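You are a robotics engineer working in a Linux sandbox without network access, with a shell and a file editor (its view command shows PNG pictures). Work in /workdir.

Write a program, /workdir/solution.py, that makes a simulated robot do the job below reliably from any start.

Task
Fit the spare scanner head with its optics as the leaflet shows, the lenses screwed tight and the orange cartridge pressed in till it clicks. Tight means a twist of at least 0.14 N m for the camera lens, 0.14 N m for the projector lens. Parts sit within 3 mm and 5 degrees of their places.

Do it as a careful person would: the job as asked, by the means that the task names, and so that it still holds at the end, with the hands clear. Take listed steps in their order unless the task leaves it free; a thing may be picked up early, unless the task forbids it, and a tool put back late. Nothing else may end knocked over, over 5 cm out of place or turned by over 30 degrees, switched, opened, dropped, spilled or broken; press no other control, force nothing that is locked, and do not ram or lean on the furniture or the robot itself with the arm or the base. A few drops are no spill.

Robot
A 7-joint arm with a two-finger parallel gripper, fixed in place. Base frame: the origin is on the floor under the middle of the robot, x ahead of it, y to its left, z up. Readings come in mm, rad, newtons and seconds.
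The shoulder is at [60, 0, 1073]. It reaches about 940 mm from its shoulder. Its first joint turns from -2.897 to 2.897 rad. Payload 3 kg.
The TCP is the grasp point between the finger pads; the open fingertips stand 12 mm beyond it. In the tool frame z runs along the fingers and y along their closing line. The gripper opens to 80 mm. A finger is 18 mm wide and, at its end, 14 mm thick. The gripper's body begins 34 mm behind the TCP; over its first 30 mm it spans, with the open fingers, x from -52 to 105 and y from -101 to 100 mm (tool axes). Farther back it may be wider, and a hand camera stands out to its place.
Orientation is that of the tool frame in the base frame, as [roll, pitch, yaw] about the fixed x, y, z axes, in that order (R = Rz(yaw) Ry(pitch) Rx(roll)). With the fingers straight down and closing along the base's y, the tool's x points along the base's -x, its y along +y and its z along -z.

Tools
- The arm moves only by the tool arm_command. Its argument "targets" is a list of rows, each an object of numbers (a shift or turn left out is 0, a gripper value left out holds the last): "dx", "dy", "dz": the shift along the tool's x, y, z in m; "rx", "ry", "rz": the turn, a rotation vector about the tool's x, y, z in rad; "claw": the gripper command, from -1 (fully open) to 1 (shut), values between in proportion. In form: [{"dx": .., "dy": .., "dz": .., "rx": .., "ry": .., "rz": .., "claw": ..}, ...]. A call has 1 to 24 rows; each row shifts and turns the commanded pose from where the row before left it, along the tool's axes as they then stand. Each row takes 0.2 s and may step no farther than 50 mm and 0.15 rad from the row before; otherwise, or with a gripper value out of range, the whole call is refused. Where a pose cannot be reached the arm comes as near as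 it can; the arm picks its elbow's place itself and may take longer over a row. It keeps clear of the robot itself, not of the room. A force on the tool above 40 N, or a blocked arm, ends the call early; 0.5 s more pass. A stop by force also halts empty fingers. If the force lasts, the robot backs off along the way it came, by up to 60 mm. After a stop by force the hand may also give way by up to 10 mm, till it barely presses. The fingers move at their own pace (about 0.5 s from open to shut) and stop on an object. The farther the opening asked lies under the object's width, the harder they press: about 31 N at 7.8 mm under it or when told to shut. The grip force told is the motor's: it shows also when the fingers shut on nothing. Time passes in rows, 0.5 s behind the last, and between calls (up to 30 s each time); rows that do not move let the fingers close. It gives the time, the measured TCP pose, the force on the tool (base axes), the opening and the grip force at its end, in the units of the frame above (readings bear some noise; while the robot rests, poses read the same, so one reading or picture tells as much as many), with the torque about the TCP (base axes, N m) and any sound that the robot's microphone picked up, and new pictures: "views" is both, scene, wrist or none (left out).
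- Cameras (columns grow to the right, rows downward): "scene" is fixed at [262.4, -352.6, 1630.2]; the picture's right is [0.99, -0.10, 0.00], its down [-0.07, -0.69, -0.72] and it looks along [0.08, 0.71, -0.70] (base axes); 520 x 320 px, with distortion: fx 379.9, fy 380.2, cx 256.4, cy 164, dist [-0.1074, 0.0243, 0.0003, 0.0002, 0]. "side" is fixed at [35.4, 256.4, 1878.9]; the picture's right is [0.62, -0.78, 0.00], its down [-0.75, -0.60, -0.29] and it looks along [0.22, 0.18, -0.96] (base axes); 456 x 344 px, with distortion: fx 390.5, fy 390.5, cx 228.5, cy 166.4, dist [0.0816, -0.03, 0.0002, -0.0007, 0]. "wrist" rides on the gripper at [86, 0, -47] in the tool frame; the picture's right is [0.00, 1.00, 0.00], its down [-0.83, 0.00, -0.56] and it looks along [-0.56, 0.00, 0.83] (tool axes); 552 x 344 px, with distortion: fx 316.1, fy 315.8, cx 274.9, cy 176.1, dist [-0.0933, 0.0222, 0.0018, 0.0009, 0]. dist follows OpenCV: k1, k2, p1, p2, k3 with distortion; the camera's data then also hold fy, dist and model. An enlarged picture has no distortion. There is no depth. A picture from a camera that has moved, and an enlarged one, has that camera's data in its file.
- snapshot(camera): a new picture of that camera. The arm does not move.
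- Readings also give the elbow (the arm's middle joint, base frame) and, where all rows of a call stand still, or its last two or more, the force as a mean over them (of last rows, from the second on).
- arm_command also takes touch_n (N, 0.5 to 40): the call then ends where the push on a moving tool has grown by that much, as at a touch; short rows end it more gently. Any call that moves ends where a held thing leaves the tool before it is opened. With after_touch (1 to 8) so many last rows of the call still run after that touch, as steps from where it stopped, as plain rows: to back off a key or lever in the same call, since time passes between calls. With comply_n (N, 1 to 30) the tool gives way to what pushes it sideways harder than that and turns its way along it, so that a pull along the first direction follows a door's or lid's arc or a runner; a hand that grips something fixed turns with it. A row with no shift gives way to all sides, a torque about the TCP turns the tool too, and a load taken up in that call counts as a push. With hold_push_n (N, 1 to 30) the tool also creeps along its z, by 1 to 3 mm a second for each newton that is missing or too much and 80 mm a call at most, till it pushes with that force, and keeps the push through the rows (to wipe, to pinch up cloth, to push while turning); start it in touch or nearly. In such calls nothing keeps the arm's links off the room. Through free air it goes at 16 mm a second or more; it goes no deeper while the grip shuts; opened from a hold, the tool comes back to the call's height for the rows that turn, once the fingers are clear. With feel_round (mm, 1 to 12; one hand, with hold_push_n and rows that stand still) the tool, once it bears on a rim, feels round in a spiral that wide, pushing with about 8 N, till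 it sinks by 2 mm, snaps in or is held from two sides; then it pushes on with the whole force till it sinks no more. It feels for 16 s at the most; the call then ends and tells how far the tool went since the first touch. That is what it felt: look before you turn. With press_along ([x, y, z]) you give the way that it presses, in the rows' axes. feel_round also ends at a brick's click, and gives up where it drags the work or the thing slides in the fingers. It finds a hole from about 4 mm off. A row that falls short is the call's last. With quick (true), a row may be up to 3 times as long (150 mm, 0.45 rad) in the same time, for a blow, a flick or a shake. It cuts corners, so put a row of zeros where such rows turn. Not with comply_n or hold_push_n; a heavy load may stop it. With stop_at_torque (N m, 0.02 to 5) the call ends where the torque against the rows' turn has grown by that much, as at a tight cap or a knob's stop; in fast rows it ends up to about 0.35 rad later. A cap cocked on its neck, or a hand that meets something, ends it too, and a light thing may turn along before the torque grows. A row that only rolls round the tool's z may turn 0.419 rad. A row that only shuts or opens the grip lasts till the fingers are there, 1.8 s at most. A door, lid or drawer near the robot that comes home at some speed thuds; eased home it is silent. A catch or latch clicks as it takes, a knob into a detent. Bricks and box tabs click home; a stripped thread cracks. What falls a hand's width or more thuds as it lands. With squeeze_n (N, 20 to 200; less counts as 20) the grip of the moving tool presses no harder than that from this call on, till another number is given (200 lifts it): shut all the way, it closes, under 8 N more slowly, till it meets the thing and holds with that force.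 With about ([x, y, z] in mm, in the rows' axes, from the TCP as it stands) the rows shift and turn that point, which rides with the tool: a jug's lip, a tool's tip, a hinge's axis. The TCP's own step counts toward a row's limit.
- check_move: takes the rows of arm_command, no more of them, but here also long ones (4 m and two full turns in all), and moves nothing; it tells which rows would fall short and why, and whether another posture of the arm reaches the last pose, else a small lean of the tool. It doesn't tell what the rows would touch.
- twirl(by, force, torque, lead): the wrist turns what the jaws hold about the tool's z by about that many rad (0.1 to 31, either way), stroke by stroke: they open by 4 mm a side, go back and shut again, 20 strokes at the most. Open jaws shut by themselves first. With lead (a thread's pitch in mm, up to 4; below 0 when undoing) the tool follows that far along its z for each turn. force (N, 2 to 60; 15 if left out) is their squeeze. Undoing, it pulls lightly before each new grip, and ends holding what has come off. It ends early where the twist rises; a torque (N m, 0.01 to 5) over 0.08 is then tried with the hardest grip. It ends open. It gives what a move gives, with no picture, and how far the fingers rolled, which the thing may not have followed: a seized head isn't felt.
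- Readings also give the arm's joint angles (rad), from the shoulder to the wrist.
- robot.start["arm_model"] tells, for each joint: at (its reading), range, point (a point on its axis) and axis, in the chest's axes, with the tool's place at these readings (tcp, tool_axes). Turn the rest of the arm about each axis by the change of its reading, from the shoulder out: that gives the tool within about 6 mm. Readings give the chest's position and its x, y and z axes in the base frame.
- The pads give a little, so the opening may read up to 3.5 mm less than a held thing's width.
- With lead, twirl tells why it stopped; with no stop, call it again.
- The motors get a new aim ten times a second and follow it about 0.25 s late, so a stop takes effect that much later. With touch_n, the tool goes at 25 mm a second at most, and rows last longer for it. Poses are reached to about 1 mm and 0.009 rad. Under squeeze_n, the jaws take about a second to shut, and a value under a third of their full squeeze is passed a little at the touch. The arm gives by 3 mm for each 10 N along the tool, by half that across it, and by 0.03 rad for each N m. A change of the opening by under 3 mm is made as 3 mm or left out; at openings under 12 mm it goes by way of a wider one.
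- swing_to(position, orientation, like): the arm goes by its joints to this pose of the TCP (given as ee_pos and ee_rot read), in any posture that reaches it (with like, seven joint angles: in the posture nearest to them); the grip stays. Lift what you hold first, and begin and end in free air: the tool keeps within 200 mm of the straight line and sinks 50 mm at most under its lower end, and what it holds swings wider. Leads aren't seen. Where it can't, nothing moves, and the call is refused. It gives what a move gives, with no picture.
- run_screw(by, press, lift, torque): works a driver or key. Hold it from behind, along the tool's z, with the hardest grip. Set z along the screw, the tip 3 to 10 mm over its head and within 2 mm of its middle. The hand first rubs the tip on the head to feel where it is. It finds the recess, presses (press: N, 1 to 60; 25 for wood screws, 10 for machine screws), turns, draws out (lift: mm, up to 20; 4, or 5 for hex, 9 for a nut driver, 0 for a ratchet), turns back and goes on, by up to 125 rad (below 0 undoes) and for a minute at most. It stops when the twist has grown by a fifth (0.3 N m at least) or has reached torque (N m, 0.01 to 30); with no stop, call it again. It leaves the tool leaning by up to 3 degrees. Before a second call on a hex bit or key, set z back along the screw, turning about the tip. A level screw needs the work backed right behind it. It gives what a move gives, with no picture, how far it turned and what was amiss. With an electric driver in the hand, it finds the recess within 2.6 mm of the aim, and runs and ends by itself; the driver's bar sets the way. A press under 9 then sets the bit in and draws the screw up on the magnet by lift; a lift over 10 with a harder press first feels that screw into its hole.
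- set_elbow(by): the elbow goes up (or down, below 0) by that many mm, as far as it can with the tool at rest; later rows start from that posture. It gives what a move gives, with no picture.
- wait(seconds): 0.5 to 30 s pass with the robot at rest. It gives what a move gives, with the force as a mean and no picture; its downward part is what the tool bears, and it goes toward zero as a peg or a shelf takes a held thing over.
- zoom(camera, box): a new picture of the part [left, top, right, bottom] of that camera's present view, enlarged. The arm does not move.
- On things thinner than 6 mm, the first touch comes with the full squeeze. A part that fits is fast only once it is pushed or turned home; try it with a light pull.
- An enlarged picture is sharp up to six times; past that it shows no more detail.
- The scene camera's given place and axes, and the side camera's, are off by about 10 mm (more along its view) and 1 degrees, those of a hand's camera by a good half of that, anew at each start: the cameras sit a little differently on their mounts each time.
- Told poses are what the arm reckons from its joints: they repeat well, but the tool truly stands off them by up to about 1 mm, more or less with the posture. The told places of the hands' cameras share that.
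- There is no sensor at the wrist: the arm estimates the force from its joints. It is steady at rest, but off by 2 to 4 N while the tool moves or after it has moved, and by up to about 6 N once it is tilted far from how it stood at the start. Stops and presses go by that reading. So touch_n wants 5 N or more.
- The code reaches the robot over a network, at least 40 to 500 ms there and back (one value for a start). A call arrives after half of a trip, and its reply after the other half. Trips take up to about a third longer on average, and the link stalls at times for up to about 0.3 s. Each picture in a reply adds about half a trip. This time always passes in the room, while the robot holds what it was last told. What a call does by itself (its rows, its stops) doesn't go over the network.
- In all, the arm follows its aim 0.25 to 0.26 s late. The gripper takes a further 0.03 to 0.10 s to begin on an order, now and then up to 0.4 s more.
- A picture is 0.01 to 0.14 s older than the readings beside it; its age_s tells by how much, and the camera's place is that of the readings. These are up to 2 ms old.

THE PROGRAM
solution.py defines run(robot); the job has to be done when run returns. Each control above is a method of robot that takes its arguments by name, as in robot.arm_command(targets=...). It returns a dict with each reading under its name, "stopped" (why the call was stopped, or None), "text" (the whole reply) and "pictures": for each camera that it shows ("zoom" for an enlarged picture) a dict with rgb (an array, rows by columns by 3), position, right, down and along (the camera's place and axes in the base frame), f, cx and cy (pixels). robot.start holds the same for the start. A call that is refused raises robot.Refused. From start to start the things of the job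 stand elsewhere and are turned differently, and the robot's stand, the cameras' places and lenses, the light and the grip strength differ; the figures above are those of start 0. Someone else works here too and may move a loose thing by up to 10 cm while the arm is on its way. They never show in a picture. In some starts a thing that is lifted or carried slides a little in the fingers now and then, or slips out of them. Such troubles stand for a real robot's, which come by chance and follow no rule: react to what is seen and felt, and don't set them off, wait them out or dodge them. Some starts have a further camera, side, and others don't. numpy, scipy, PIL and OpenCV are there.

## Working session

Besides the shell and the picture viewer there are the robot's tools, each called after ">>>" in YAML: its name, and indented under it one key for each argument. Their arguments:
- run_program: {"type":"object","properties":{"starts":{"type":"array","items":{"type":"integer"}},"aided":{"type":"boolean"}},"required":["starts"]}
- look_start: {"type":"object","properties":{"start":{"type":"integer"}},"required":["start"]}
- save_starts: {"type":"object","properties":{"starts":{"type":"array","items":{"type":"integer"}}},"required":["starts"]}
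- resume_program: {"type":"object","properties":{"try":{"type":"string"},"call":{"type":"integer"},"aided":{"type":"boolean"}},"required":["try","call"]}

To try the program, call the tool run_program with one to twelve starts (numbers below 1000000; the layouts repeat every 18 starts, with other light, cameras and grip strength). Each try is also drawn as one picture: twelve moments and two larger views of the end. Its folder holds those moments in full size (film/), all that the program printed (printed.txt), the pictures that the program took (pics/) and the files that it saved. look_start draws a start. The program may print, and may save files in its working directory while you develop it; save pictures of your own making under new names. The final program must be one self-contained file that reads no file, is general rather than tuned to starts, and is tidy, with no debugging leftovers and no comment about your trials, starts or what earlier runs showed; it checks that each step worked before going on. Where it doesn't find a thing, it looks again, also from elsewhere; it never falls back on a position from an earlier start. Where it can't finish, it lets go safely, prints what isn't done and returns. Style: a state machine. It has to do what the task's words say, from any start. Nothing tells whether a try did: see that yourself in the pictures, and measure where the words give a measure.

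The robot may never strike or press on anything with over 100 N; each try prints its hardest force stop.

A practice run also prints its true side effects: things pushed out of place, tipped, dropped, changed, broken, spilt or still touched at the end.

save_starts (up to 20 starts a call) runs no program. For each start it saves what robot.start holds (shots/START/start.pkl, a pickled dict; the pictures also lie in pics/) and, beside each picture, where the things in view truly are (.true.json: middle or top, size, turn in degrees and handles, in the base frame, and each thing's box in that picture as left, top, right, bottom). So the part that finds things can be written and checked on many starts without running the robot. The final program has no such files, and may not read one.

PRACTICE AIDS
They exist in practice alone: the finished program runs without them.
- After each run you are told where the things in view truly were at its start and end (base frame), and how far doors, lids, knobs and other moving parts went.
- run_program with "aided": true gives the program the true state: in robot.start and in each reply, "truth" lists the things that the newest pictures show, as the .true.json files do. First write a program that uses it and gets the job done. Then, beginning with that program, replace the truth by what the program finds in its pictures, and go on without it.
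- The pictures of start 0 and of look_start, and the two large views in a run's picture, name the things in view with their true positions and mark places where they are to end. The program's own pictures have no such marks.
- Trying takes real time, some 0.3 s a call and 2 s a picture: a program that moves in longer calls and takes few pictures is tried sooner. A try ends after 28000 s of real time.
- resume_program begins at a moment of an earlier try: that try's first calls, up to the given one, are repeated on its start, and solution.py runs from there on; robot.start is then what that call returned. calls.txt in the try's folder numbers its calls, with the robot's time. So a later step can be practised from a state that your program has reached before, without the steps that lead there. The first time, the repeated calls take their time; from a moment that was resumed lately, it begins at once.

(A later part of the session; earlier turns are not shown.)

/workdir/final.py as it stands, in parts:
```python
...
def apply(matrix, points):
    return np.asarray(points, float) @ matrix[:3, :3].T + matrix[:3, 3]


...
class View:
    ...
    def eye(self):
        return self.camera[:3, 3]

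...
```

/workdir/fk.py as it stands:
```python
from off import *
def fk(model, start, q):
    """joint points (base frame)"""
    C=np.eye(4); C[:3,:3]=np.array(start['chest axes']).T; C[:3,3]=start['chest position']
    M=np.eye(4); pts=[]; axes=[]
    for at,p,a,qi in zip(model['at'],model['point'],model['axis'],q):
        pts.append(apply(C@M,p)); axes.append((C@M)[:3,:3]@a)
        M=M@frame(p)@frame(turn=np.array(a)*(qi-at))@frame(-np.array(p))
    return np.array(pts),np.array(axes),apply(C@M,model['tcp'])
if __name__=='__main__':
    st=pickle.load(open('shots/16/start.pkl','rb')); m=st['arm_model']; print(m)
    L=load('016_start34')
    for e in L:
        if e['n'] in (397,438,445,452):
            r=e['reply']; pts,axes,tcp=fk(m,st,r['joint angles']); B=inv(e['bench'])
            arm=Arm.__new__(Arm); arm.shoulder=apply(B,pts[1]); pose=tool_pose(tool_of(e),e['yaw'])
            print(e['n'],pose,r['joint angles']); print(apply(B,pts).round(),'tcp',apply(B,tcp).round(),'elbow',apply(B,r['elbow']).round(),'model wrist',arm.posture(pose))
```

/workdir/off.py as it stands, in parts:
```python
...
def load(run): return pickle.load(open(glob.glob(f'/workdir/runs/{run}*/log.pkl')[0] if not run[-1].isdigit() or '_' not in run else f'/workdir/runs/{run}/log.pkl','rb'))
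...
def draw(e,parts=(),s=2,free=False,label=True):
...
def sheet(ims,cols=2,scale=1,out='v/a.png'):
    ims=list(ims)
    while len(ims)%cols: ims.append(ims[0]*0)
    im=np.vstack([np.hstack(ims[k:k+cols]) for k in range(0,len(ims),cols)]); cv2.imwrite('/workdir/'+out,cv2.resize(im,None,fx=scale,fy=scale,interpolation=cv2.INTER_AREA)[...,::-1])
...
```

>>> run_program:
  starts: [27,23,36,32,29,34,39,40]
  aided: true

```text
start 27: the program ran to its end; ended at 693 s after 473 calls; force stops 0; side effects: none; picture: runs/019_start27/film.png
truly, at the start (base frame, mm): blue filter middle [178.0, 744.0, 749.0], turned 160.0 degrees; lens hood middle [509.0, 270.0, 754.0], turned 137.0 degrees; blue filter middle [224.0, 513.0, 749.0], turned 128.0 degrees; lens hood middle [618.0, 112.0, 754.0], turned -16.0 degrees; blue filter middle [119.0, 680.0, 749.0], turned -76.0 degrees; lens hood middle [640.0, 309.0, 754.0], turned 7.0 degrees; yellow lens guard middle [386.0, 384.0, 752.0], turned -40.0 degrees; camera lens middle [330.0, 749.0, 765.0], turned 63.0 degrees; projector lens middle [272.0, 680.0, 765.0], turned 66.0 degrees; camera lens middle [178.0, 627.0, 765.0], turned -126.0 degrees; drying cartridge middle [540.0, 163.0, 751.0], turned 117.0 degrees; leaflet middle [548.0, 570.0, 958.0], turned -45.0 degrees; spare scanner head middle [449.0, 470.0, 773.0], turned -45.0 degrees
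truly, at the end (base frame, mm): blue filter middle [495.0, 424.0, 804.0], turned 173.0 degrees; lens hood middle [367.0, 552.0, 839.0], turned 137.0 degrees; blue filter middle [368.0, 552.0, 804.0], turned 128.0 degrees; lens hood middle [432.0, 488.0, 839.0], turned -16.0 degrees; blue filter middle [431.0, 488.0, 804.0], turned -43.0 degrees; lens hood middle [495.0, 425.0, 839.0], turned -43.0 degrees; yellow lens guard middle [432.0, 488.0, 807.0], turned -45.0 degrees; camera lens middle [495.0, 424.0, 820.0], turned -173.0 degrees; projector lens middle [431.0, 488.0, 820.0], turned 135.0 degrees; camera lens middle [368.0, 551.0, 820.0], turned -52.0 degrees; drying cartridge middle [541.0, 378.0, 814.0], turned 86.0 degrees; leaflet middle [548.0, 570.0, 958.0], turned -45.0 degrees; spare scanner head middle [449.0, 470.0, 773.0], turned -45.0 degrees
The head is fitted.
real 521 cpu 34 08:33:48

start 23: the program ran to its end; ended at 732 s after 487 calls; force stops 0; side effects: none; picture: runs/019_start23/film.png
truly, at the start (base frame, mm): blue filter middle [290.0, 479.0, 749.0], turned 37.0 degrees; lens hood middle [756.0, 136.0, 754.0], turned 110.0 degrees; blue filter middle [367.0, 655.0, 749.0], turned -80.0 degrees; lens hood middle [737.0, 284.0, 754.0], turned 8.0 degrees; blue filter middle [348.0, 426.0, 749.0], turned 22.0 degrees; lens hood middle [824.0, 329.0, 754.0], turned -10.0 degrees; yellow lens guard middle [483.0, 337.0, 752.0], turned -40.0 degrees; camera lens middle [158.0, 686.0, 765.0], turned 37.0 degrees; projector lens middle [403.0, 591.0, 765.0], turned -124.0 degrees; camera lens middle [274.0, 599.0, 765.0], turned -44.0 degrees; drying cartridge middle [598.0, 185.0, 751.0], turned 170.0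 degrees; spare scanner head middle [555.0, 435.0, 773.0], turned -45.0 degrees
truly, at the end (base frame, mm): blue filter middle [537.0, 453.0, 804.0], turned 37.0 degrees; lens hood middle [473.0, 516.0, 839.0], turned 110.0 degrees; blue filter middle [601.0, 389.0, 804.0], turned -26.0 degrees; lens hood middle [538.0, 453.0, 839.0], turned -52.0 degrees; blue filter middle [473.0, 516.0, 804.0], turned 59.0 degrees; lens hood middle [601.0, 389.0, 839.0], turned -32.0 degrees; yellow lens guard middle [538.0, 453.0, 807.0], turned -45.0 degrees; camera lens middle [601.0, 389.0, 820.0], turned 106.0 degrees; projector lens middle [537.0, 452.0, 820.0], turned -22.0 degrees; camera lens middle [474.0, 516.0, 820.0], turned 25.0 degrees; drying cartridge middle [647.0, 343.0, 814.0], turned 39.0 degrees; leaflet middle [654.0, 534.0, 958.0], turned -45.0 degrees; spare scanner head middle [555.0, 435.0, 773.0], turned -45.0 degrees
The head is fitted.
real 552 cpu 40 08:33:46

start 36: the program ran to its end; ended at 834 s after 590 calls; force stops 0; side effects: none; picture: runs/019_start36/film.png
truly, at the start (base frame, mm): blue filter middle [98.0, 796.0, 749.0], turned 40.0 degrees; lens hood middle [672.0, 114.0, 754.0], turned 137.0 degrees; blue filter middle [185.0, 694.0, 749.0], turned -174.0 degrees; lens hood middle [681.0, 220.0, 754.0], turned 163.0 degrees; blue filter middle [69.0, 646.0, 749.0], turned -105.0 degrees; lens hood middle [592.0, 261.0, 754.0], turned -145.0 degrees; yellow lens guard middle [356.0, 259.0, 752.0], turned -34.0 degrees; camera lens middle [134.0, 463.0, 765.0], turned 73.0 degrees; projector lens middle [208.0, 619.0, 765.0], turned -10.0 degrees; camera lens middle [93.0, 568.0, 765.0], turned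 -152.0 degrees; drying cartridge middle [500.0, 122.0, 751.0], turned -119.0 degrees; leaflet middle [478.0, 499.0, 958.0], turned -45.0 degrees; spare scanner head middle [378.0, 400.0, 773.0], turned -45.0 degrees
truly, at the end (base frame, mm): blue filter middle [424.0, 354.0, 804.0], turned 37.0 degrees; lens hood middle [672.0, 114.0, 754.0], turned 137.0 degrees; blue filter middle [360.0, 417.0, 804.0], turned 173.0 degrees; lens hood middle [681.0, 220.0, 754.0], turned 163.0 degrees; blue filter middle [297.0, 481.0, 804.0], turned -109.0 degrees; lens hood middle [592.0, 261.0, 754.0], turned -145.0 degrees; yellow lens guard middle [356.0, 259.0, 752.0], turned -34.0 degrees; camera lens middle [297.0, 481.0, 820.0], turned 148.0 degrees; projector lens middle [123.0, 675.0, 765.0], turned 130.0 degrees; camera lens middle [93.0, 568.0, 765.0], turned -152.0 degrees; drying cartridge middle [500.0, 122.0, 751.0], turned -119.0 degrees; leaflet middle [478.0, 499.0, 958.0], turned -45.0 degrees; spare scanner head middle [378.0, 400.0, 773.0], turned -45.0 degrees
take: the filter did not come along
take: the projector lens did not come along
survey: no projector lens is to be seen
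survey: no projector lens is to be seen
survey: no projector lens is to be seen
survey: no projector lens is to be seen
survey: no projector lens is to be seen
survey: no projector lens is to be seen
survey: no projector lens is to be seen
survey: no projector lens is to be seen
survey: no projector lens is to be seen
survey: no projector lens is to be seen
Not done: projector lens, camera lens, guard, hood, hood, hood, cartridge
real 640 cpu 144 08:33:26

start 32: the program ran to its end; ended at 911 s after 530 calls; force stops 0; side effects: none; picture: runs/019_start32/film.png
truly, at the start (base frame, mm): blue filter middle [424.0, 651.0, 749.0], turned 164.0 degrees; lens hood middle [594.0, 212.0, 754.0], turned -100.0 degrees; blue filter middle [391.0, 808.0, 749.0], turned -130.0 degrees; lens hood middle [840.0, 271.0, 754.0], turned -40.0 degrees; blue filter middle [312.0, 701.0, 749.0], turned -41.0 degrees; lens hood middle [649.0, 138.0, 754.0], turned 178.0 degrees; yellow lens guard middle [435.0, 333.0, 752.0], turned -44.0 degrees; camera lens middle [298.0, 567.0, 765.0], turned 98.0 degrees; projector lens middle [265.0, 761.0, 765.0], turned -29.0 degrees; camera lens middle [170.0, 629.0, 765.0], turned 17.0 degrees; drying cartridge middle [520.0, 351.0, 751.0], turned -75.0 degrees; spare scanner head middle [555.0, 435.0, 773.0], turned -45.0 degrees; leaflet middle [654.0, 534.0, 958.0], turned -45.0 degrees
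truly, at the end (base frame, mm): blue filter middle [537.0, 452.0, 804.0], turned -113.0 degrees; lens hood middle [473.0, 516.0, 839.0], turned -100.0 degrees; blue filter middle [601.0, 389.0, 804.0], turned 75.0 degrees; lens hood middle [601.0, 389.0, 839.0], turned -49.0 degrees; blue filter middle [473.0, 516.0, 804.0], turned -73.0 degrees; lens hood middle [537.0, 453.0, 839.0], turned 177.0 degrees; yellow lens guard middle [538.0, 452.0, 807.0], turned -45.0 degrees; camera lens middle [601.0, 389.0, 820.0], turned 155.0 degrees; projector lens middle [537.0, 452.0, 820.0], turned 39.0 degrees; camera lens middle [474.0, 516.0, 820.0], turned 82.0 degrees; drying cartridge middle [647.0, 343.0, 814.0], turned 78.0 degrees; leaflet middle [654.0, 534.0, 958.0], turned -45.0 degrees; spare scanner head middle [555.0, 435.0, 773.0], turned -45.0 degrees
take: something is in the way of the fingers
take: something is in the way of the fingers
The head is fitted.
real 628 cpu 54 08:33:49

start 29: the program ran to its end; ended at 805 s after 533 calls; force stops 0; side effects: none; picture: runs/019_start29/film.png
truly, at the start (base frame, mm): blue filter middle [256.0, 612.0, 749.0], turned -159.0 degrees; lens hood middle [627.0, 331.0, 754.0], turned 125.0 degrees; blue filter middle [142.0, 796.0, 749.0], turned 133.0 degrees; lens hood middle [744.0, 340.0, 754.0], turned 77.0 degrees; blue filter middle [203.0, 671.0, 749.0], turned -95.0 degrees; lens hood middle [669.0, 191.0, 754.0], turned -159.0 degrees; yellow lens guard middle [406.0, 327.0, 752.0], turned 132.0 degrees; camera lens middle [358.0, 750.0, 765.0], turned 90.0 degrees; projector lens middle [148.0, 586.0, 765.0], turned -137.0 degrees; camera lens middle [292.0, 463.0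, 765.0], turned 6.0 degrees; drying cartridge middle [708.0, 249.0, 751.0], turned -32.0 degrees; leaflet middle [548.0, 570.0, 958.0], turned -45.0 degrees; spare scanner head middle [449.0, 470.0, 773.0], turned -45.0 degrees
truly, at the end (base frame, mm): blue filter middle [368.0, 551.0, 804.0], turned -127.0 degrees; lens hood middle [431.0, 488.0, 839.0], turned 60.0 degrees; blue filter middle [495.0, 424.0, 804.0], turned 133.0 degrees; lens hood middle [495.0, 423.0, 839.0], turned 76.0 degrees; blue filter middle [431.0, 488.0, 804.0], turned -96.0 degrees; lens hood middle [368.0, 552.0, 839.0], turned -159.0 degrees; yellow lens guard middle [432.0, 488.0, 807.0], turned 135.0 degrees; camera lens middle [495.0, 424.0, 820.0], turned -137.0 degrees; projector lens middle [431.0, 487.0, 820.0], turned -85.0 degrees; camera lens middle [368.0, 551.0, 820.0], turned 77.0 degrees; drying cartridge middle [541.0, 378.0, 814.0], turned 32.0 degrees; leaflet middle [549.0, 570.0, 958.0], turned -45.0 degrees; spare scanner head middle [449.0, 470.0, 773.0], turned -45.0 degrees
The head is fitted.
real 625 cpu 52 08:33:26

start 34: the program ran to its end; ended at 755 s after 515 calls; force stops 1, the hardest at 40 N; side effects: none; picture: runs/019_start34/film.png
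truly, at the start (base frame, mm): blue filter middle [229.0, -294.0, 749.0], turned 135.0 degrees; lens hood middle [208.0, -599.0, 754.0], turned -129.0 degrees; blue filter middle [407.0, -213.0, 749.0], turned -102.0 degrees; lens hood middle [140.0, -473.0, 754.0], turned -169.0 degrees; blue filter middle [494.0, -185.0, 749.0], turned 26.0 degrees; lens hood middle [179.0, -781.0, 754.0], turned -4.0 degrees; yellow lens guard middle [285.0, -336.0, 752.0], turned -140.0 degrees; camera lens middle [544.0, -233.0, 765.0], turned -121.0 degrees; projector lens middle [678.0, -248.0, 765.0], turned 120.0 degrees; camera lens middle [674.0, -96.0, 765.0], turned 125.0 degrees; drying cartridge middle [263.0, -660.0, 751.0], turned 129.0 degrees; spare scanner head middle [364.0, -414.0, 773.0], turned -135.0 degrees; leaflet middle [464.0, -513.0, 958.0], turned -135.0 degrees
truly, at the end (base frame, mm): blue filter middle [445.0, -333.0, 804.0], turned 135.0 degrees; lens hood middle [382.0, -396.0, 839.0], turned 176.0 degrees; blue filter middle [382.0, -396.0, 804.0], turned -102.0 degrees; lens hood middle [445.0, -332.0, 839.0], turned -169.0 degrees; blue filter middle [318.0, -460.0, 804.0], turned 31.0 degrees; lens hood middle [318.0, -460.0, 839.0], turned -4.0 degrees; yellow lens guard middle [382.0, -396.0, 807.0], turned -135.0 degrees; camera lens middle [445.0, -332.0, 820.0], turned -53.0 degrees; projector lens middle [382.0, -396.0, 820.0], turned -165.0 degrees; camera lens middle [318.0, -460.0, 820.0], turned -167.0 degrees; drying cartridge middle [272.0, -506.0, 814.0], turned -11.0 degrees; leaflet middle [462.0, -516.0, 958.0], turned -134.0 degrees; spare scanner head middle [364.0, -414.0, 773.0], turned -135.0 degrees
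set_down: the arm was stopped: stopped in row 22: the arm was blocked (forearm on something outside); the commanded pose is now the measured one
The head is fitted.
real 568 cpu 39 08:33:49

start 39: the program ran to its end; ended at 668 s after 481 calls; force stops 0; side effects: none; picture: runs/019_start39/film.png
truly, at the start (base frame, mm): blue filter middle [678.0, 237.0, 749.0], turned -121.0 degrees; lens hood middle [472.0, -375.0, 754.0], turned -115.0 degrees; blue filter middle [516.0, 402.0, 749.0], turned 135.0 degrees; lens hood middle [445.0, -248.0, 754.0], turned 39.0 degrees; blue filter middle [552.0, 297.0, 749.0], turned 169.0 degrees; lens hood middle [567.0, -300.0, 754.0], turned 94.0 degrees; yellow lens guard middle [426.0, -21.0, 752.0], turned -81.0 degrees; camera lens middle [388.0, 325.0, 765.0], turned -132.0 degrees; projector lens middle [460.0, 196.0, 765.0], turned -118.0 degrees; camera lens middle [444.0, 420.0, 765.0], turned 132.0 degrees; drying cartridge middle [647.0, -320.0, 751.0], turned -65.0 degrees
truly, at the end (base frame, mm): blue filter middle [550.0, -100.0, 804.0], turned 157.0 degrees; lens hood middle [550.0, -10.0, 839.0], turned -115.0 degrees; blue filter middle [550.0, -10.0, 804.0], turned 135.0 degrees; lens hood middle [550.0, 79.0, 839.0], turned 39.0 degrees; blue filter middle [550.0, 80.0, 804.0], turned 169.0 degrees; lens hood middle [550.0, -100.0, 839.0], turned 62.0 degrees; yellow lens guard middle [550.0, -10.0, 807.0], turned -90.0 degrees; camera lens middle [550.0, 80.0, 820.0], turned -64.0 degrees; projector lens middle [550.0, -10.0, 820.0], turned -49.0 degrees; camera lens middle [550.0, -100.0, 820.0], turned -159.0 degrees; drying cartridge middle [550.0, -165.0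, 814.0], turned 151.0 degrees; leaflet middle [695.0, -30.0, 958.0], turned -90.0 degrees; spare scanner head middle [550.0, -35.0, 773.0], turned -90.0 degrees
The head is fitted.
real 536 cpu 37 08:33:25

start 40: the program ran to its end; ended at 687 s after 466 calls; force stops 0; side effects: none; picture: runs/019_start40/film.png
truly, at the start (base frame, mm): blue filter middle [96.0, 702.0, 749.0], turned -145.0 degrees; lens hood middle [553.0, 277.0, 754.0], turned 32.0 degrees; blue filter middle [93.0, 422.0, 749.0], turned -127.0 degrees; lens hood middle [639.0, 169.0, 754.0], turned 105.0 degrees; blue filter middle [112.0, 483.0, 749.0], turned -15.0 degrees; lens hood middle [511.0, 149.0, 754.0], turned -32.0 degrees; yellow lens guard middle [272.0, 360.0, 752.0], turned -43.0 degrees; camera lens middle [144.0, 546.0, 765.0], turned -164.0 degrees; projector lens middle [6.0, 741.0, 765.0], turned 114.0 degrees; camera lens middle [68.0, 623.0, 765.0], turned 74.0 degrees; drying cartridge middle [441.0, 231.0, 751.0], turned -150.0 degrees; leaflet middle [442.0, 534.0, 958.0], turned -45.0 degrees; spare scanner head middle [343.0, 435.0, 773.0], turned -45.0 degrees
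truly, at the end (base frame, mm): blue filter middle [389.0, 389.0, 804.0], turned -135.0 degrees; lens hood middle [326.0, 453.0, 839.0], turned -9.0 degrees; blue filter middle [262.0, 516.0, 804.0], turned -127.0 degrees; lens hood middle [389.0, 389.0, 839.0], turned 105.0 degrees; blue filter middle [325.0, 453.0, 804.0], turned -15.0 degrees; lens hood middle [262.0, 516.0, 839.0], turned -33.0 degrees; yellow lens guard middle [326.0, 453.0, 807.0], turned -45.0 degrees; camera lens middle [261.0, 516.0, 820.0], turned -95.0 degrees; projector lens middle [325.0, 452.0, 820.0], turned -177.0 degrees; camera lens middle [389.0, 389.0, 820.0], turned 146.0 degrees; drying cartridge middle [435.0, 343.0, 814.0], turned 81.0 degrees; leaflet middle [443.0, 535.0, 958.0], turned -45.0 degrees; spare scanner head middle [343.0, 435.0, 773.0], turned -45.0 degrees
The head is fitted.
real 557 cpu 39 08:33:24
```

```bash
cd /workdir && grep -n "did not come along" -B12 -A8 runs/019_start36/trace.txt | tail -26 | cut -c1-230; echo; grep -n "in the way" -B9 runs/019_start32/trace.txt | cut -c1-200; echo; grep -n "was stopped" -B12 -A12 runs/019_start34/trace.txt | cut -c1-200; grep -h -A8 "== touch_head" runs/019*/trace.txt | grep "hold_push\|bench\|touch_n" | cut -c1-110
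python3 - <<'E'
from off import *
L=load('019_start36')
es=[e for e in L if e['step']==4 and e['state']=='survey'][:9]
for e in es[:3]: print([t for t in e['reply'].get('truth',[]) if 'proj' in t['name']])
sheet([draw(es[2],s=2)],1)
E
```

```text
164-  #107 check every row is in reach
165-  #108 t163 n4 [-0.4 399.9 270.8 | 0.002 0.002 0.004] F[0.6, -0.2, -0.8] Tz0.07 w40.6 q7 0.75   
166-  #109 t166 n16 [-104.3 -300.0 270.0 | -0.003 0.150 -0.002] F[-0.1, -0.6, 0.2] Tz0.04 w40.6 q7 -0.43   
167-  #110 t167 n1 [-104.2 -299.7 270.2 | -0.003 0.150 0.004] F[0.1, -0.3, -0.2] Tz0.06 w40.6 q7 -0.42 {'views': 'wrist'}  
--
311-      truth projector lens [ 35.5 275.4  24.7] 0 
312-   track True 1.0 [-0.54  0.2   0.  ]
313-  #218 t333 n2 [36.5 275.7 81.7 | -0.003 0.000 -0.002] F[1.4, 0.0, -0.2] Tz0.02 w54.1 q7 0.56   
314-  #219 t334 n1 [36.1 275.5 81.5 | -0.002 0.000 -0.002] F[1.5, 0.1, -0.2] Tz0.06 w54.1 q7 0.56 {'views': 'wrist'}  
315-      truth projector lens [ 35.5 275.4  24.7] 0 
316-   track True 1.0 [ 0.72 -0.3   0.  ]
317-   target projector lens [ 36.38 275.1   25.  ] [0. 0. 1.] fit [ 36.38 275.1   44.5    0.     0.     0.  ] 38 16
318-== take step 4 cpu 30
319-  #220 t337 n10 [36.1 275.6 44.2 | -0.002 0.000 -0.002] F[1.8, 1.0, -0.4] Tz-0.12 w54.1 q7 0.56 {'touch_n': 8}  
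320-  #221 t338 n1 [36.1 275.6 44.1 | -0.002 0.000 -0.002] F[1.7, 0.8, -1.0] Tz-0.17 w37.1 q7 0.56   
321-  #222 t340 n12 [35.5 275.6 84.4 | -0.002 0.000 -0.002] F[0.5, -0.1, -1.3] Tz0.0 w0.0 q7 0.56 {'touch_n': 8} row 11: the held thing left the tool; the commanded pose is now  
322-  #223 t342 n1 [35.6 275.7 84.3 | -0.002 0.000 -0.002] F[0.4, -0.1, -1.3] Tz0.0 w53.6 q7 0.56   
323:   !! Setback('the projector lens did not come along')
324-== recover step 4 cpu 30
325-  #224 t343 n1 [35.6 275.7 84.3 | -0.002 0.000 -0.002] F[0.3, 0.0, -1.3] Tz0.0 w53.6 q7 0.56   
326-  #225 t344 n3 [35.5 275.4 144.4 | -0.003 0.000 -0.002] F[0.0, -0.4, -0.8] Tz0.11 w53.6 q7 0.56   
327-== survey step 4 cpu 30
328-  #226 check every row is in reach
329-  #227 t346 n3 [35.2 275.6 270.1 | -0.002 0.000 -0.002] F[3.7, 1.0, 0.4] Tz-0.03 w53.6 q7 0.56   
330-  #228 t349 n14 [-104.7 -299.9 269.8 | 0.004 0.145 -0.000] F[0.3, -0.5, 1.2] Tz0.15 w53.6 q7 -0.44   
331-  #229 t350 n1 [-104.4 -299.4 269.9 | 0.004 0.145 0.002] F[1.1, -0.3, 1.1] Tz0.14 w53.6 q7 -0.44 {'views': 'wrist'}  

125-   track True 0.96 [-1.28 -0.48  0.  ]
126-  #86 t145 n2 [117.3 370.2 45.9 | 3.439 0.818 0.002] F[-1.8, 3.2, 0.9] Tz-0.26 w41.0 q7 -1.94   
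127-  #87 t146 n1 [117.8 369.6 44.6 | 3.438 0.822 0.002] F[-1.4, 3.1, 0.1] Tz-0.27 w41.0 q7 -1.93 {'views': 'wrist'}  
128-      truth blue filter [149.8 378.7   9.5] 0 
129-   track True 1.0 [ 0.3  -0.03  0.  ]
130-   target filter [148.91 378.97   9.  ] [0. 0. 1.] shift [143.17 377.21  19.77   3.44   0.82   0.  ] 25 16
131-== take step 2 cpu 14
132-  #88 t148 n10 [133.5 372.5 45.7 | 3.432 0.836 0.006] F[-1.4, 3.9, -0.4] Tz-0.31 w41.0 q7 -2.04 {'touch_n': 8} row 6: the arm was blocked (forearm on something outside); the c 
133-  #89 t150 n8 [141.0 372.6 50.4 | 3.429 0.854 0.004] F[-1.8, 3.1, 0.0] Tz-0.41 w41.0 q7 -2.06 {'touch_n': 13} row 4: the arm was blocked (forearm on something outside); the c 
134:   !! Setback('something is in the way of the fingers')
--
164-   track True 0.94 [-0.99 -1.6   0.  ]
165-  #110 t194 n2 [119.6 371.3 43.7 | 3.444 0.820 -0.006] F[-0.9, 3.3, 0.7] Tz-0.4 w41.0 q7 -1.92   
166-  #111 t196 n1 [120.2 370.5 43.7 | 3.444 0.820 -0.006] F[-1.1, 3.7, 0.6] Tz-0.31 w41.0 q7 -1.93 {'views': 'wrist'}  
167-      truth blue filter [149.8 378.7   9.5] 0 
168-   track True 1.0 [0.58 0.07 0.  ]
169-   target filter [148.94 379.     9.  ] [0. 0. 1.] shift [146.07 378.12  19.77   3.44   0.82   0.  ] 25 16
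170-== take step 2 cpu 21
171-  #112 t198 n10 [126.2 372.6 38.4 | 3.444 0.820 -0.006] F[-0.3, 3.0, -0.2] Tz-0.26 w41.0 q7 -2.00 {'touch_n': 8} row 4: the arm was blocked (forearm on something outside); the c 
172-  #113 t199 n7 [139.6 374.0 44.3 | 3.439 0.840 -0.006] F[-1.2, 3.2, -0.9] Tz-0.43 w41.0 q7 -2.08 {'touch_n': 13} row 5: the arm was blocked (forearm on something outside); the c 
173:   !! Setback('something is in the way of the fingers')

661-      truth drying cartridge [-101.7 -305.7   10.6] 85 
662-   track True 1.0 [-0.26  0.27 -0.  ]
663-   target cartridge [-102.19 -305.14   11.  ] [ 0.68 -0.73  0.08] stand [ -92.7  -315.38   16.98    2.32   -0.38    0.  ] 24 16
664-== take step 10 cpu 35
665-  #472 t688 n9 [-93.4 -316.0 17.0 | 2.314 -0.382 -0.004] F[-0.4, -0.6, 0.5] Tz0.14 w39.6 q7 -3.40 {'touch_n': 8}  
666-  #473 t689 n1 [-93.3 -316.0 17.1 | 2.314 -0.381 -0.004] F[-0.3, -1.0, 0.7] Tz0.14 w22.4 q7 -3.40   
667-  #474 t692 n12 [-86.6 -322.4 60.3 | 2.314 -0.381 -0.004] F[-0.1, -0.5, -1.7] Tz-0.08 w22.4 q7 -3.37 {'touch_n': 8}  
668-   held [-10.74   0.    10.86] [ 0.9  -0.   -0.44]
669-== set_down step 10 cpu 35
670-  #475 check every row is in reach
671-  #476 t693 n1 [-86.6 -322.0 68.8 | 2.314 -0.382 -0.004] F[-0.7, -1.5, -1.5] Tz-0.14 w22.4 q7 -3.37   
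672-  #477 t698 n22 [-117.1 -284.8 70.7 | -0.133 0.928 0.022] F[0.7, 0.2, -1.3] Tz-0.03 w22.4 q7 -0.93  row 22: the arm was blocked (forearm on something outside); the  
673:   !! Setback('the arm was stopped: stopped in row 22: the arm was blocked (forearm on something outside); the commanded pose is now the measured one')
674-== recover step 10 cpu 35
675-  #478 t700 n3 [-116.4 -283.9 130.2 | -0.131 0.927 0.020] F[0.8, 1.4, -3.2] Tz0.09 w22.4 q7 -0.97   
676-== set_down step 10 cpu 35
677-  #479 check every row is in reach
678-  #480 t701 n2 [-149.9 -239.6 131.0 | -0.315 1.045 -0.002] F[-0.6, -0.5, 0.4] Tz-0.07 w22.4 q7 -0.87   
679-  #481 t702 n2 [-149.8 -240.6 69.3 | -0.314 1.044 -0.004] F[-0.5, 0.3, -0.5] Tz0.08 w22.4 q7 -0.83   
680-  #482 t706 n10 [-162.5 -241.9 45.7 | -0.323 1.037 -0.002] F[0.5, -0.1, -0.7] Tz0.0 w22.4 q7 -0.82 {'touch_n': 8} row 10: the arm was blocked (forearm on something outside); the  
681-  #483 t708 n5 [-164.2 -241.9 36.7 | -0.323 1.037 0.000] F[-0.3, -0.7, -0.2] Tz0.05 w22.4 q7 -0.81 {'touch_n': 13} row 5: the arm was blocked (forearm on something outside); the c 
682-  #484 t709 n1 [-164.2 -242.0 36.7 | -0.323 1.037 0.000] F[-0.5, -0.7, -0.1] Tz0.03 w39.6 q7 -0.81   
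683-  #485 t710 n2 [-164.7 -242.0 86.8 | -0.323 1.035 -0.002] F[-1.2, -0.9, -2.1] Tz0.04 w39.6 q7 -0.83   
684-== choose step 10 cpu 36
685-  #486 check every row is in reach
  #5 t11 n13 [0.2 70.8 67.2 | -0.002 -0.002 0.001] F[-0.4, -0.6, 0.9] Tz-0.06 w0.0 q7 0.19 {'touch_n': 8} row 
  #6 t13 n7 [0.1 70.8 67.2 | -0.002 -0.002 0.001] F[-0.4, -1.3, 0.4] Tz-0.1 w0.0 q7 0.19 {'touch_n': 13} row 3
  #7 t14 n4 [0.3 70.8 67.2 | -0.002 -0.002 0.001] F[-2.9, -4.1, 9.6] Tz-0.1 w0.0 q7 0.19 {'hold_push_n': 8}  
   bench [551.38 441.92 740.2 ] mount [ 85.1    0.45 -47.5 ]
  #5 t9 n13 [-0.3 70.3 67.3 | -0.001 0.004 0.002] F[1.6, -1.5, 0.6] Tz-0.12 w0.0 q7 0.18 {'touch_n': 8} row 9:
  #6 t11 n7 [-0.3 70.3 67.3 | -0.000 -0.000 -0.001] F[1.7, -1.9, 1.3] Tz-0.06 w0.0 q7 0.18 {'touch_n': 13} row
  #7 t12 n4 [-0.3 70.3 67.3 | -0.000 -0.000 -0.001] F[0.1, -4.3, 8.4] Tz-0.05 w0.0 q7 0.18 {'hold_push_n': 8} 
   bench [446.93 462.28 740.3 ] mount [ 91.72  -0.19 -55.77]
  #5 t9 n13 [-0.1 69.5 67.1 | 0.001 0.003 0.002] F[-1.4, -0.6, 1.5] Tz0.21 w0.0 q7 0.15 {'touch_n': 8} row 9: 
  #6 t10 n7 [-0.2 69.6 67.1 | 0.001 0.002 0.002] F[-0.1, 2.2, 2.1] Tz0.12 w0.0 q7 0.15 {'touch_n': 13} row 3: 
  #7 t12 n4 [-0.2 69.6 67.1 | 0.001 -0.000 0.000] F[-1.6, -0.9, 9.6] Tz0.12 w0.0 q7 0.15 {'hold_push_n': 8}  
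   bench [449.79 475.84 740.1 ] mount [ 85.7   -0.33 -47.6 ]
  #5 t10 n13 [-0.1 69.4 66.5 | -0.001 -0.002 0.002] F[-1.0, -0.3, 0.9] Tz-0.06 w0.0 q7 -0.02 {'touch_n': 8} ro
  #6 t11 n7 [-0.0 69.4 66.5 | -0.001 -0.002 0.002] F[-1.2, 0.2, -0.2] Tz-0.03 w0.0 q7 -0.02 {'touch_n': 13} ro
  #7 t13 n4 [-0.0 69.4 66.5 | -0.001 -0.002 0.002] F[-3.6, -2.6, 8.1] Tz-0.03 w0.0 q7 -0.02 {'hold_push_n': 8}
   bench [554.34 435.53 739.5 ] mount [ 85.3    0.62 -47.57]
  #5 t9 n13 [0.3 70.0 67.8 | 0.002 0.000 0.002] F[1.5, -0.5, -0.1] Tz0.02 w0.0 q7 0.14 {'touch_n': 8} row 8: t
  #6 t10 n7 [0.1 70.0 67.5 | 0.002 0.000 0.002] F[1.2, -0.1, 0.0] Tz0.05 w0.0 q7 0.13 {'touch_n': 13} row 3: t
  #7 t11 n4 [0.2 70.0 67.4 | 0.002 0.000 -0.000] F[-0.7, 1.3, 7.8] Tz0.04 w0.0 q7 0.13 {'hold_push_n': 8}  
   bench [ 358.48 -415.94  740.4 ] mount [ 85.6   -0.48 -47.5 ]
  #5 t9 n13 [1.0 69.9 67.3 | -0.004 -0.000 0.002] F[1.0, -2.5, 4.3] Tz0.04 w0.0 q7 0.16 {'touch_n': 8} row 8: 
  #6 t10 n7 [0.9 69.9 67.3 | 0.001 -0.002 -0.000] F[-0.2, 0.6, 0.8] Tz0.01 w0.0 q7 0.16 {'touch_n': 13} row 3:
  #7 t12 n4 [1.0 69.9 67.3 | 0.001 -0.002 -0.000] F[-1.6, -1.7, 7.9] Tz0.0 w0.0 q7 0.16 {'hold_push_n': 8}  
   bench [387.68 396.31 740.3 ] mount [ 85.7   -0.27 -47.4 ]
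  #5 t9 n13 [-0.1 69.9 67.2 | -0.006 -0.000 -0.006] F[0.2, -0.7, 1.8] Tz0.06 w0.0 q7 -0.13 {'touch_n': 8} row 
  #6 t10 n7 [-0.2 69.9 67.2 | 0.001 0.002 0.002] F[0.1, 0.0, 0.9] Tz0.09 w0.0 q7 -0.13 {'touch_n': 13} row 3: 
  #7 t12 n4 [-0.1 70.0 67.2 | 0.003 -0.000 -0.000] F[-1.8, -0.5, 6.0] Tz0.12 w0.0 q7 -0.13 {'hold_push_n': 8} 
   bench [553.11 -37.72 740.2 ] mount [ 85.4    0.54 -47.7 ]
  #5 t8 n13 [0.2 69.7 67.3 | 0.004 0.000 0.002] F[-4.0, -2.8, 6.5] Tz-0.05 w0.0 q7 0.46 {'touch_n': 8} row 9: 
  #6 t10 n7 [0.0 69.7 67.3 | 0.004 0.000 0.002] F[-2.0, -0.1, 1.0] Tz0.06 w0.0 q7 0.46 {'touch_n': 13} row 3: 
  #7 t11 n4 [0.1 69.8 67.3 | 0.004 0.000 0.002] F[-3.1, -2.2, 7.4] Tz0.05 w0.0 q7 0.46 {'hold_push_n': 8}  
   bench [341.94 439.75 740.3 ] mount [ 86.1   -0.56 -47.63]
[{'name': 'projector lens', 'centre': [123.0, 675.0, 765.0], 'size': [46.0, 46.0, 50.0], 'yaw': 130.0, 'tilt': 180, 'foot_top_z': [740.0, 790.0]}]
[{'name': 'projector lens', 'centre': [123.0, 675.0, 765.0], 'size': [46.0, 46.0, 50.0], 'yaw': 130.0, 'tilt': 180, 'foot_top_z': [740.0, 790.0]}]
[{'name': 'projector lens', 'centre': [123.0, 675.0, 765.0], 'size': [46.0, 46.0, 50.0], 'yaw': 130.0, 'tilt': 180, 'foot_top_z': [740.0, 790.0]}]
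```

View /workdir/v/a.png

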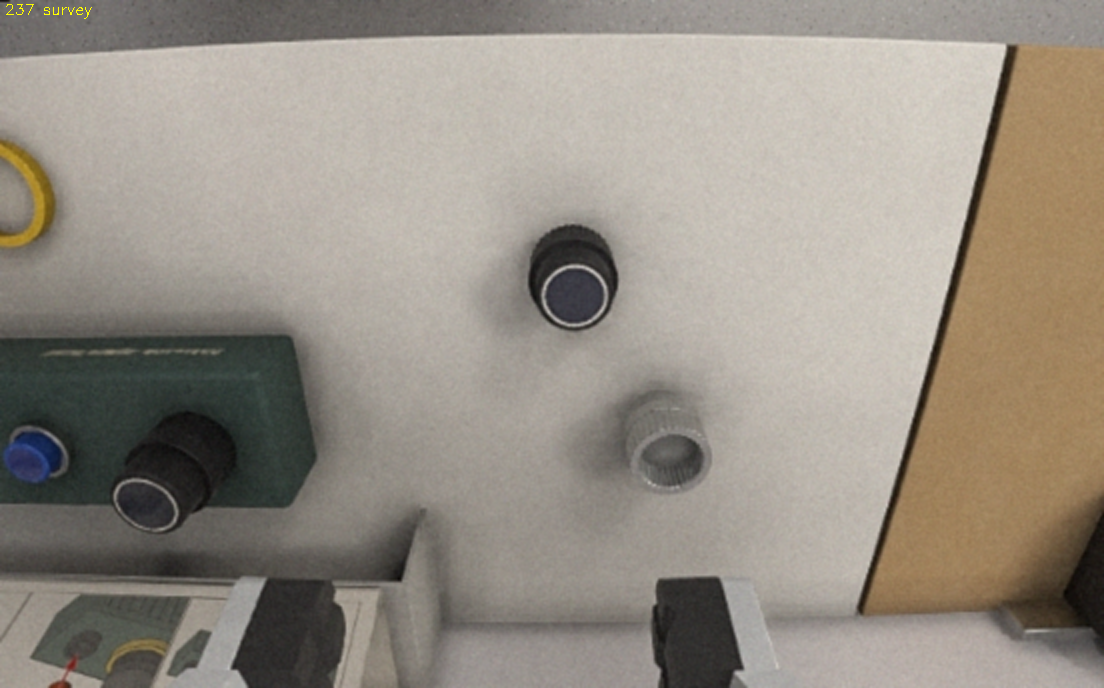

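```bash
cd /workdir && cp solution.py keep.py && cat > solution.py <<'E'
import numpy as np
def run(robot):
    r=robot.start
    print({k:r[k] for k in ('ee_pos','ee_rot','joint angles','elbow','chest position','chest axes')})
    for c in ('scene','side'):
        try: robot.snapshot(camera=c)
        except Exception as e: print(e)
E
grep -n "^ *47[5-9]\|^ *48[0-3]" runs/019_start34/calls.txt | cut -c1-100
```

```text
475:475 692.5 s check_move
476:476 693.3 s arm_command
477:477 698.3 s arm_command
478:478 699.6 s arm_command
479:479 700.0 s check_move
480:480 701.1 s arm_command
481:481 702.2 s arm_command
482:482 705.5 s arm_command
483:483 708.1 s arm_command
```

>>> resume_program:
  try: "019_start34"
  call: 483

```text
start 34: the program ran to its end; ended at 709 s after 2 calls; force stops 1, the hardest at 40 N; side effects: so dryer is still touched; picture: runs/020_start34/film.png
truly, at the start (base frame, mm): blue filter middle [229.0, -294.0, 749.0], turned 135.0 degrees; lens hood middle [208.0, -599.0, 754.0], turned -129.0 degrees; blue filter middle [407.0, -213.0, 749.0], turned -102.0 degrees; lens hood middle [140.0, -473.0, 754.0], turned -169.0 degrees; blue filter middle [494.0, -185.0, 749.0], turned 26.0 degrees; lens hood middle [179.0, -781.0, 754.0], turned -4.0 degrees; yellow lens guard middle [285.0, -336.0, 752.0], turned -140.0 degrees; camera lens middle [544.0, -233.0, 765.0], turned -121.0 degrees; projector lens middle [678.0, -248.0, 765.0], turned 120.0 degrees; camera lens middle [674.0, -96.0, 765.0], turned 125.0 degrees; drying cartridge middle [263.0, -660.0, 751.0], turned 129.0 degrees; spare scanner head middle [364.0, -414.0, 773.0], turned -135.0 degrees; leaflet middle [464.0, -513.0, 958.0], turned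 -135.0 degrees
truly, at the end (base frame, mm): lens hood middle [382.0, -396.0, 839.0], turned 176.0 degrees; lens hood middle [445.0, -332.0, 839.0], turned -169.0 degrees; lens hood middle [318.0, -460.0, 839.0], turned -4.0 degrees; yellow lens guard middle [382.0, -396.0, 807.0], turned -135.0 degrees; camera lens middle [445.0, -332.0, 820.0], turned -53.0 degrees; projector lens middle [382.0, -396.0, 820.0], turned -165.0 degrees; camera lens middle [318.0, -460.0, 820.0], turned -167.0 degrees; drying cartridge middle [75.0, -465.0, 763.0], turned -54.0 degrees; spare scanner head middle [364.0, -414.0, 773.0], turned -135.0 degrees; leaflet middle [462.0, -516.0, 958.0], turned -134.0 degrees
{'ee_pos': [76.5, -468.5, 777.1], 'ee_rot': [3.141, -1.037, 2.034], 'joint angles': [-0.56, 1.346, -1.061, 1.618, 0.545, 1.763, -0.81], 'elbow': [289.9, -230.0, 1105.0], 'chest position': [-0.0, 0.1, 1072.8], 'chest axes': [[1.0, 0.0, 0.0], [0.0, 1.0, 0.0], [0.0, 0.0, 1.0]]}
```

>>> resume_program:
  try: "019_start32"
  call: 89

```text
start 32: the program ran to its end; ended at 151 s after 2 calls; force stops 0; side effects: so lens0 is still touched; picture: runs/021_start32/film.png
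truly, at the start (base frame, mm): blue filter middle [424.0, 651.0, 749.0], turned 164.0 degrees; lens hood middle [594.0, 212.0, 754.0], turned -100.0 degrees; blue filter middle [391.0, 808.0, 749.0], turned -130.0 degrees; lens hood middle [840.0, 271.0, 754.0], turned -40.0 degrees; blue filter middle [312.0, 701.0, 749.0], turned -41.0 degrees; lens hood middle [649.0, 138.0, 754.0], turned 178.0 degrees; yellow lens guard middle [435.0, 333.0, 752.0], turned -44.0 degrees; camera lens middle [298.0, 567.0, 765.0], turned 98.0 degrees; projector lens middle [265.0, 761.0, 765.0], turned -29.0 degrees; camera lens middle [170.0, 629.0, 765.0], turned 17.0 degrees; drying cartridge middle [520.0, 351.0, 751.0], turned -75.0 degrees; spare scanner head middle [555.0, 435.0, 773.0], turned -45.0 degrees; leaflet middle [654.0, 534.0, 958.0], turned -45.0 degrees
truly, at the end (base frame, mm): blue filter middle [538.0, 453.0, 804.0], turned -114.0 degrees; lens hood middle [594.0, 212.0, 754.0], turned -100.0 degrees; blue filter middle [391.0, 808.0, 749.0], turned -130.0 degrees; lens hood middle [840.0, 271.0, 754.0], turned -40.0 degrees; blue filter middle [473.0, 516.0, 804.0], turned -73.0 degrees; lens hood middle [649.0, 138.0, 754.0], turned 178.0 degrees; yellow lens guard middle [435.0, 333.0, 752.0], turned -44.0 degrees; camera lens middle [295.0, 587.0, 765.0], turned 95.0 degrees; projector lens middle [265.0, 761.0, 765.0], turned -29.0 degrees; camera lens middle [170.0, 629.0, 765.0], turned 17.0 degrees; drying cartridge middle [520.0, 351.0, 751.0], turned -75.0 degrees; black camera middle [119.0, 1053.0, 795.0], turned -45.0 degrees; leaflet middle [654.0, 534.0, 958.0], turned -45.0 degrees; spare scanner head middle [555.0, 435.0, 773.0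], turned -45.0 degrees
{'ee_pos': [389.1, 797.5, 789.8], 'ee_rot': [-3.138, -0.854, 1.077], 'joint angles': [1.035, 1.312, 0.108, 0.953, -1.166, 0.059, -2.065], 'elbow': [218.9, 285.1, 1075.0], 'chest position': [-0.0, 0.0, 1073.1], 'chest axes': [[1.0, 0.0, 0.0], [0.0, 1.0, 0.0001], [0.0, -0.0001, 1.0]]}
```

View /workdir/runs/020_start34/film.png

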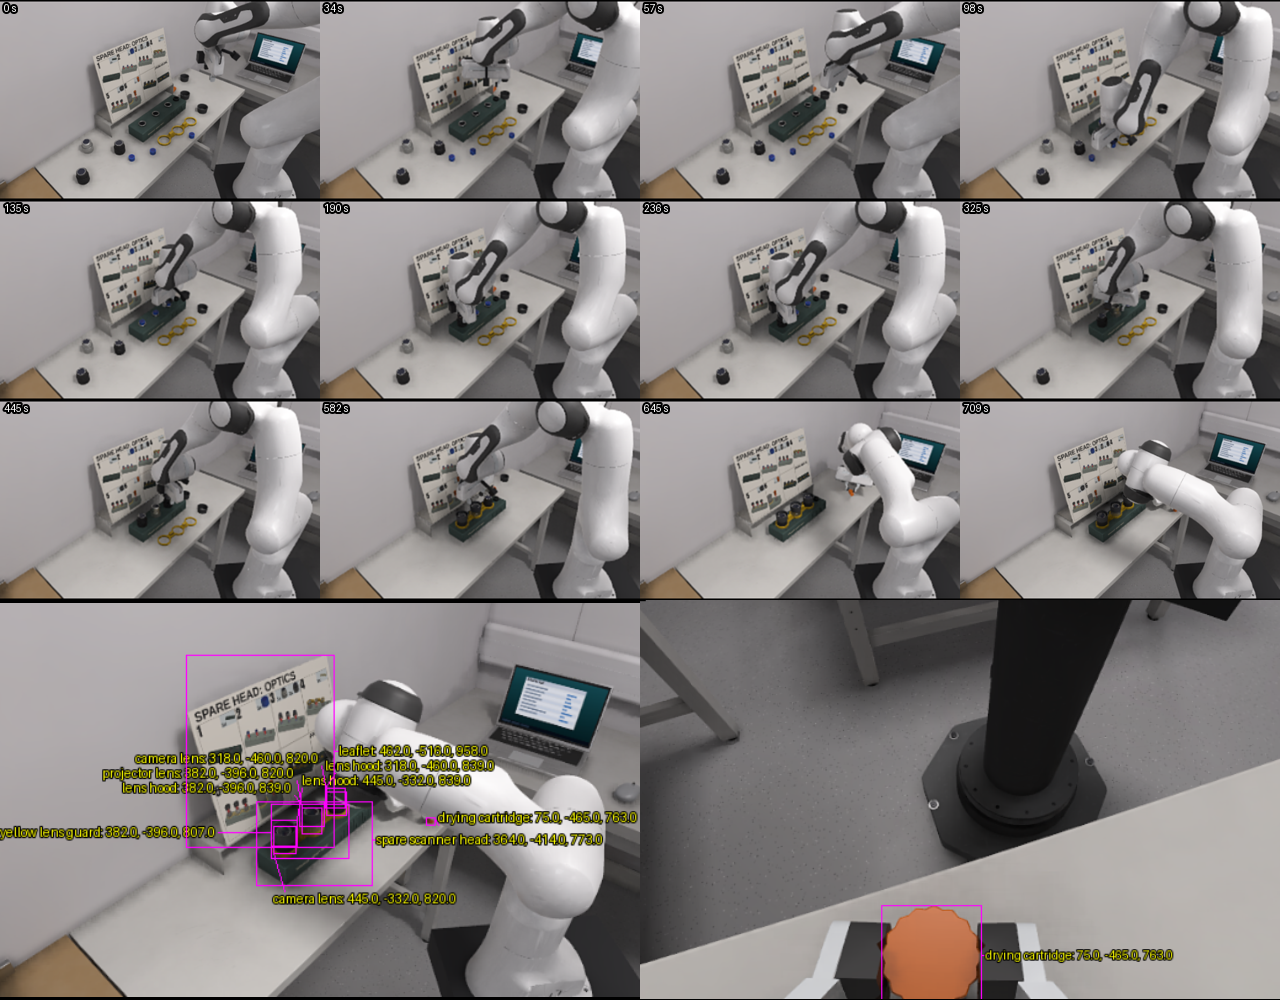

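View /workdir/runs/021_start32/film.png

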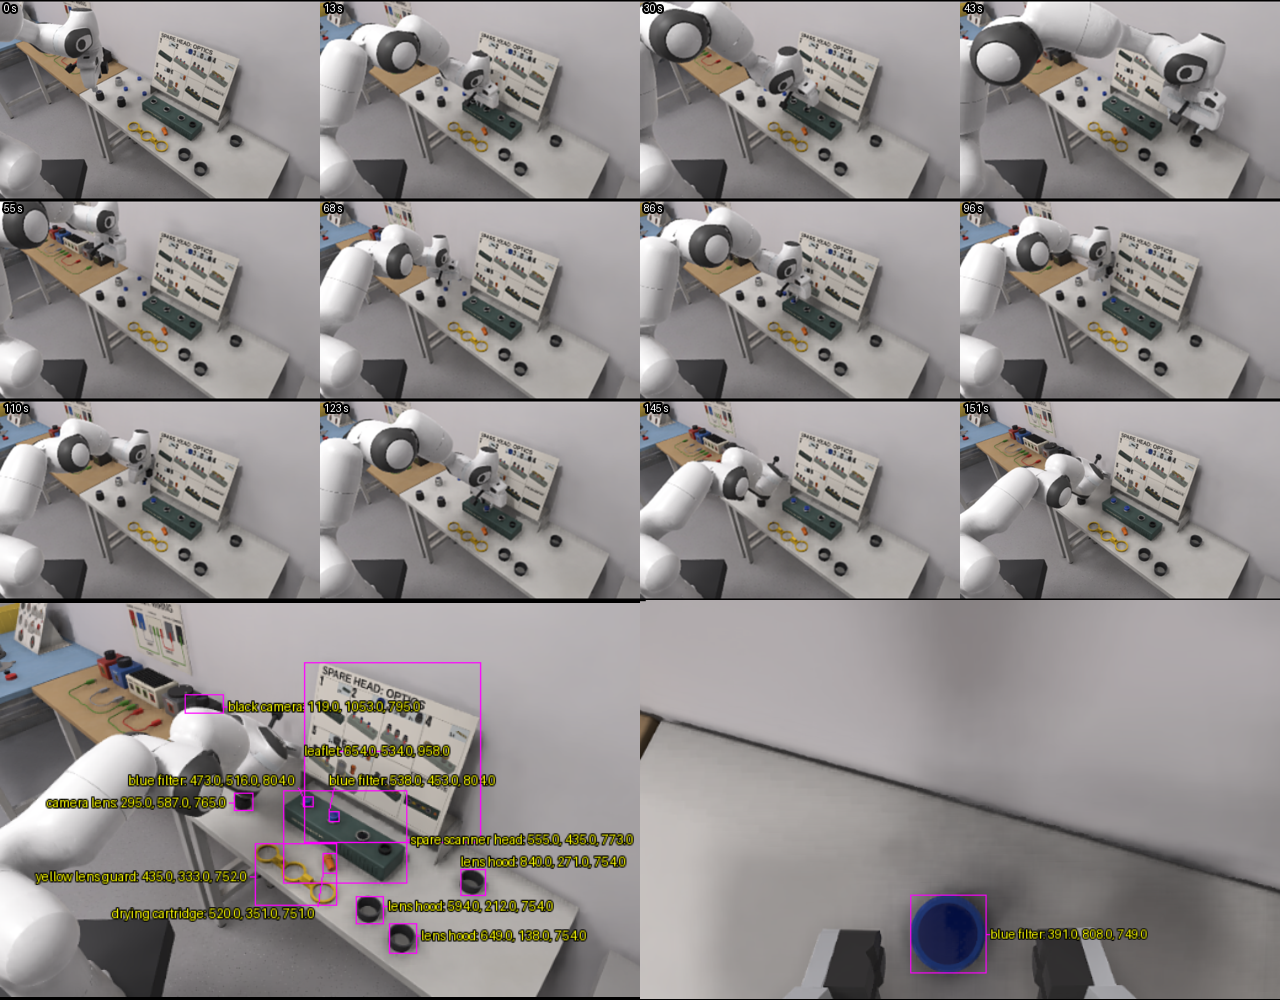

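```bash
cd /workdir && cp keep.py solution.py && python3 - <<'E'
from fk import *
st=pickle.load(open('shots/16/start.pkl','rb')); m=st['arm_model']; print({k:np.round(v,3).tolist() for k,v in m.items()})
s={'chest axes':np.eye(3),'chest position':[0,0,1073]}
for run,q in (('019_start34',[-0.56, 1.346, -1.061, 1.618, 0.545, 1.763, -0.81]),('019_start32',[1.035, 1.312, 0.108, 0.953, -1.166, 0.059, -2.065])):
    L=load(run); B=inv(L[-1]['bench']); pts,axes,tcp=fk(m,s,q); print(apply(B,pts).round(),(axes@B[:3,:3].T),apply(B,tcp))
E
```

```text
Traceback (most recent call last):
  File "<stdin>", line 2, in <module>
numpy._core._exceptions._UFuncOutputCastingError: Cannot cast ufunc 'multiply' output from dtype('float64') to dtype('bool') with casting rule 'same_kind'
```

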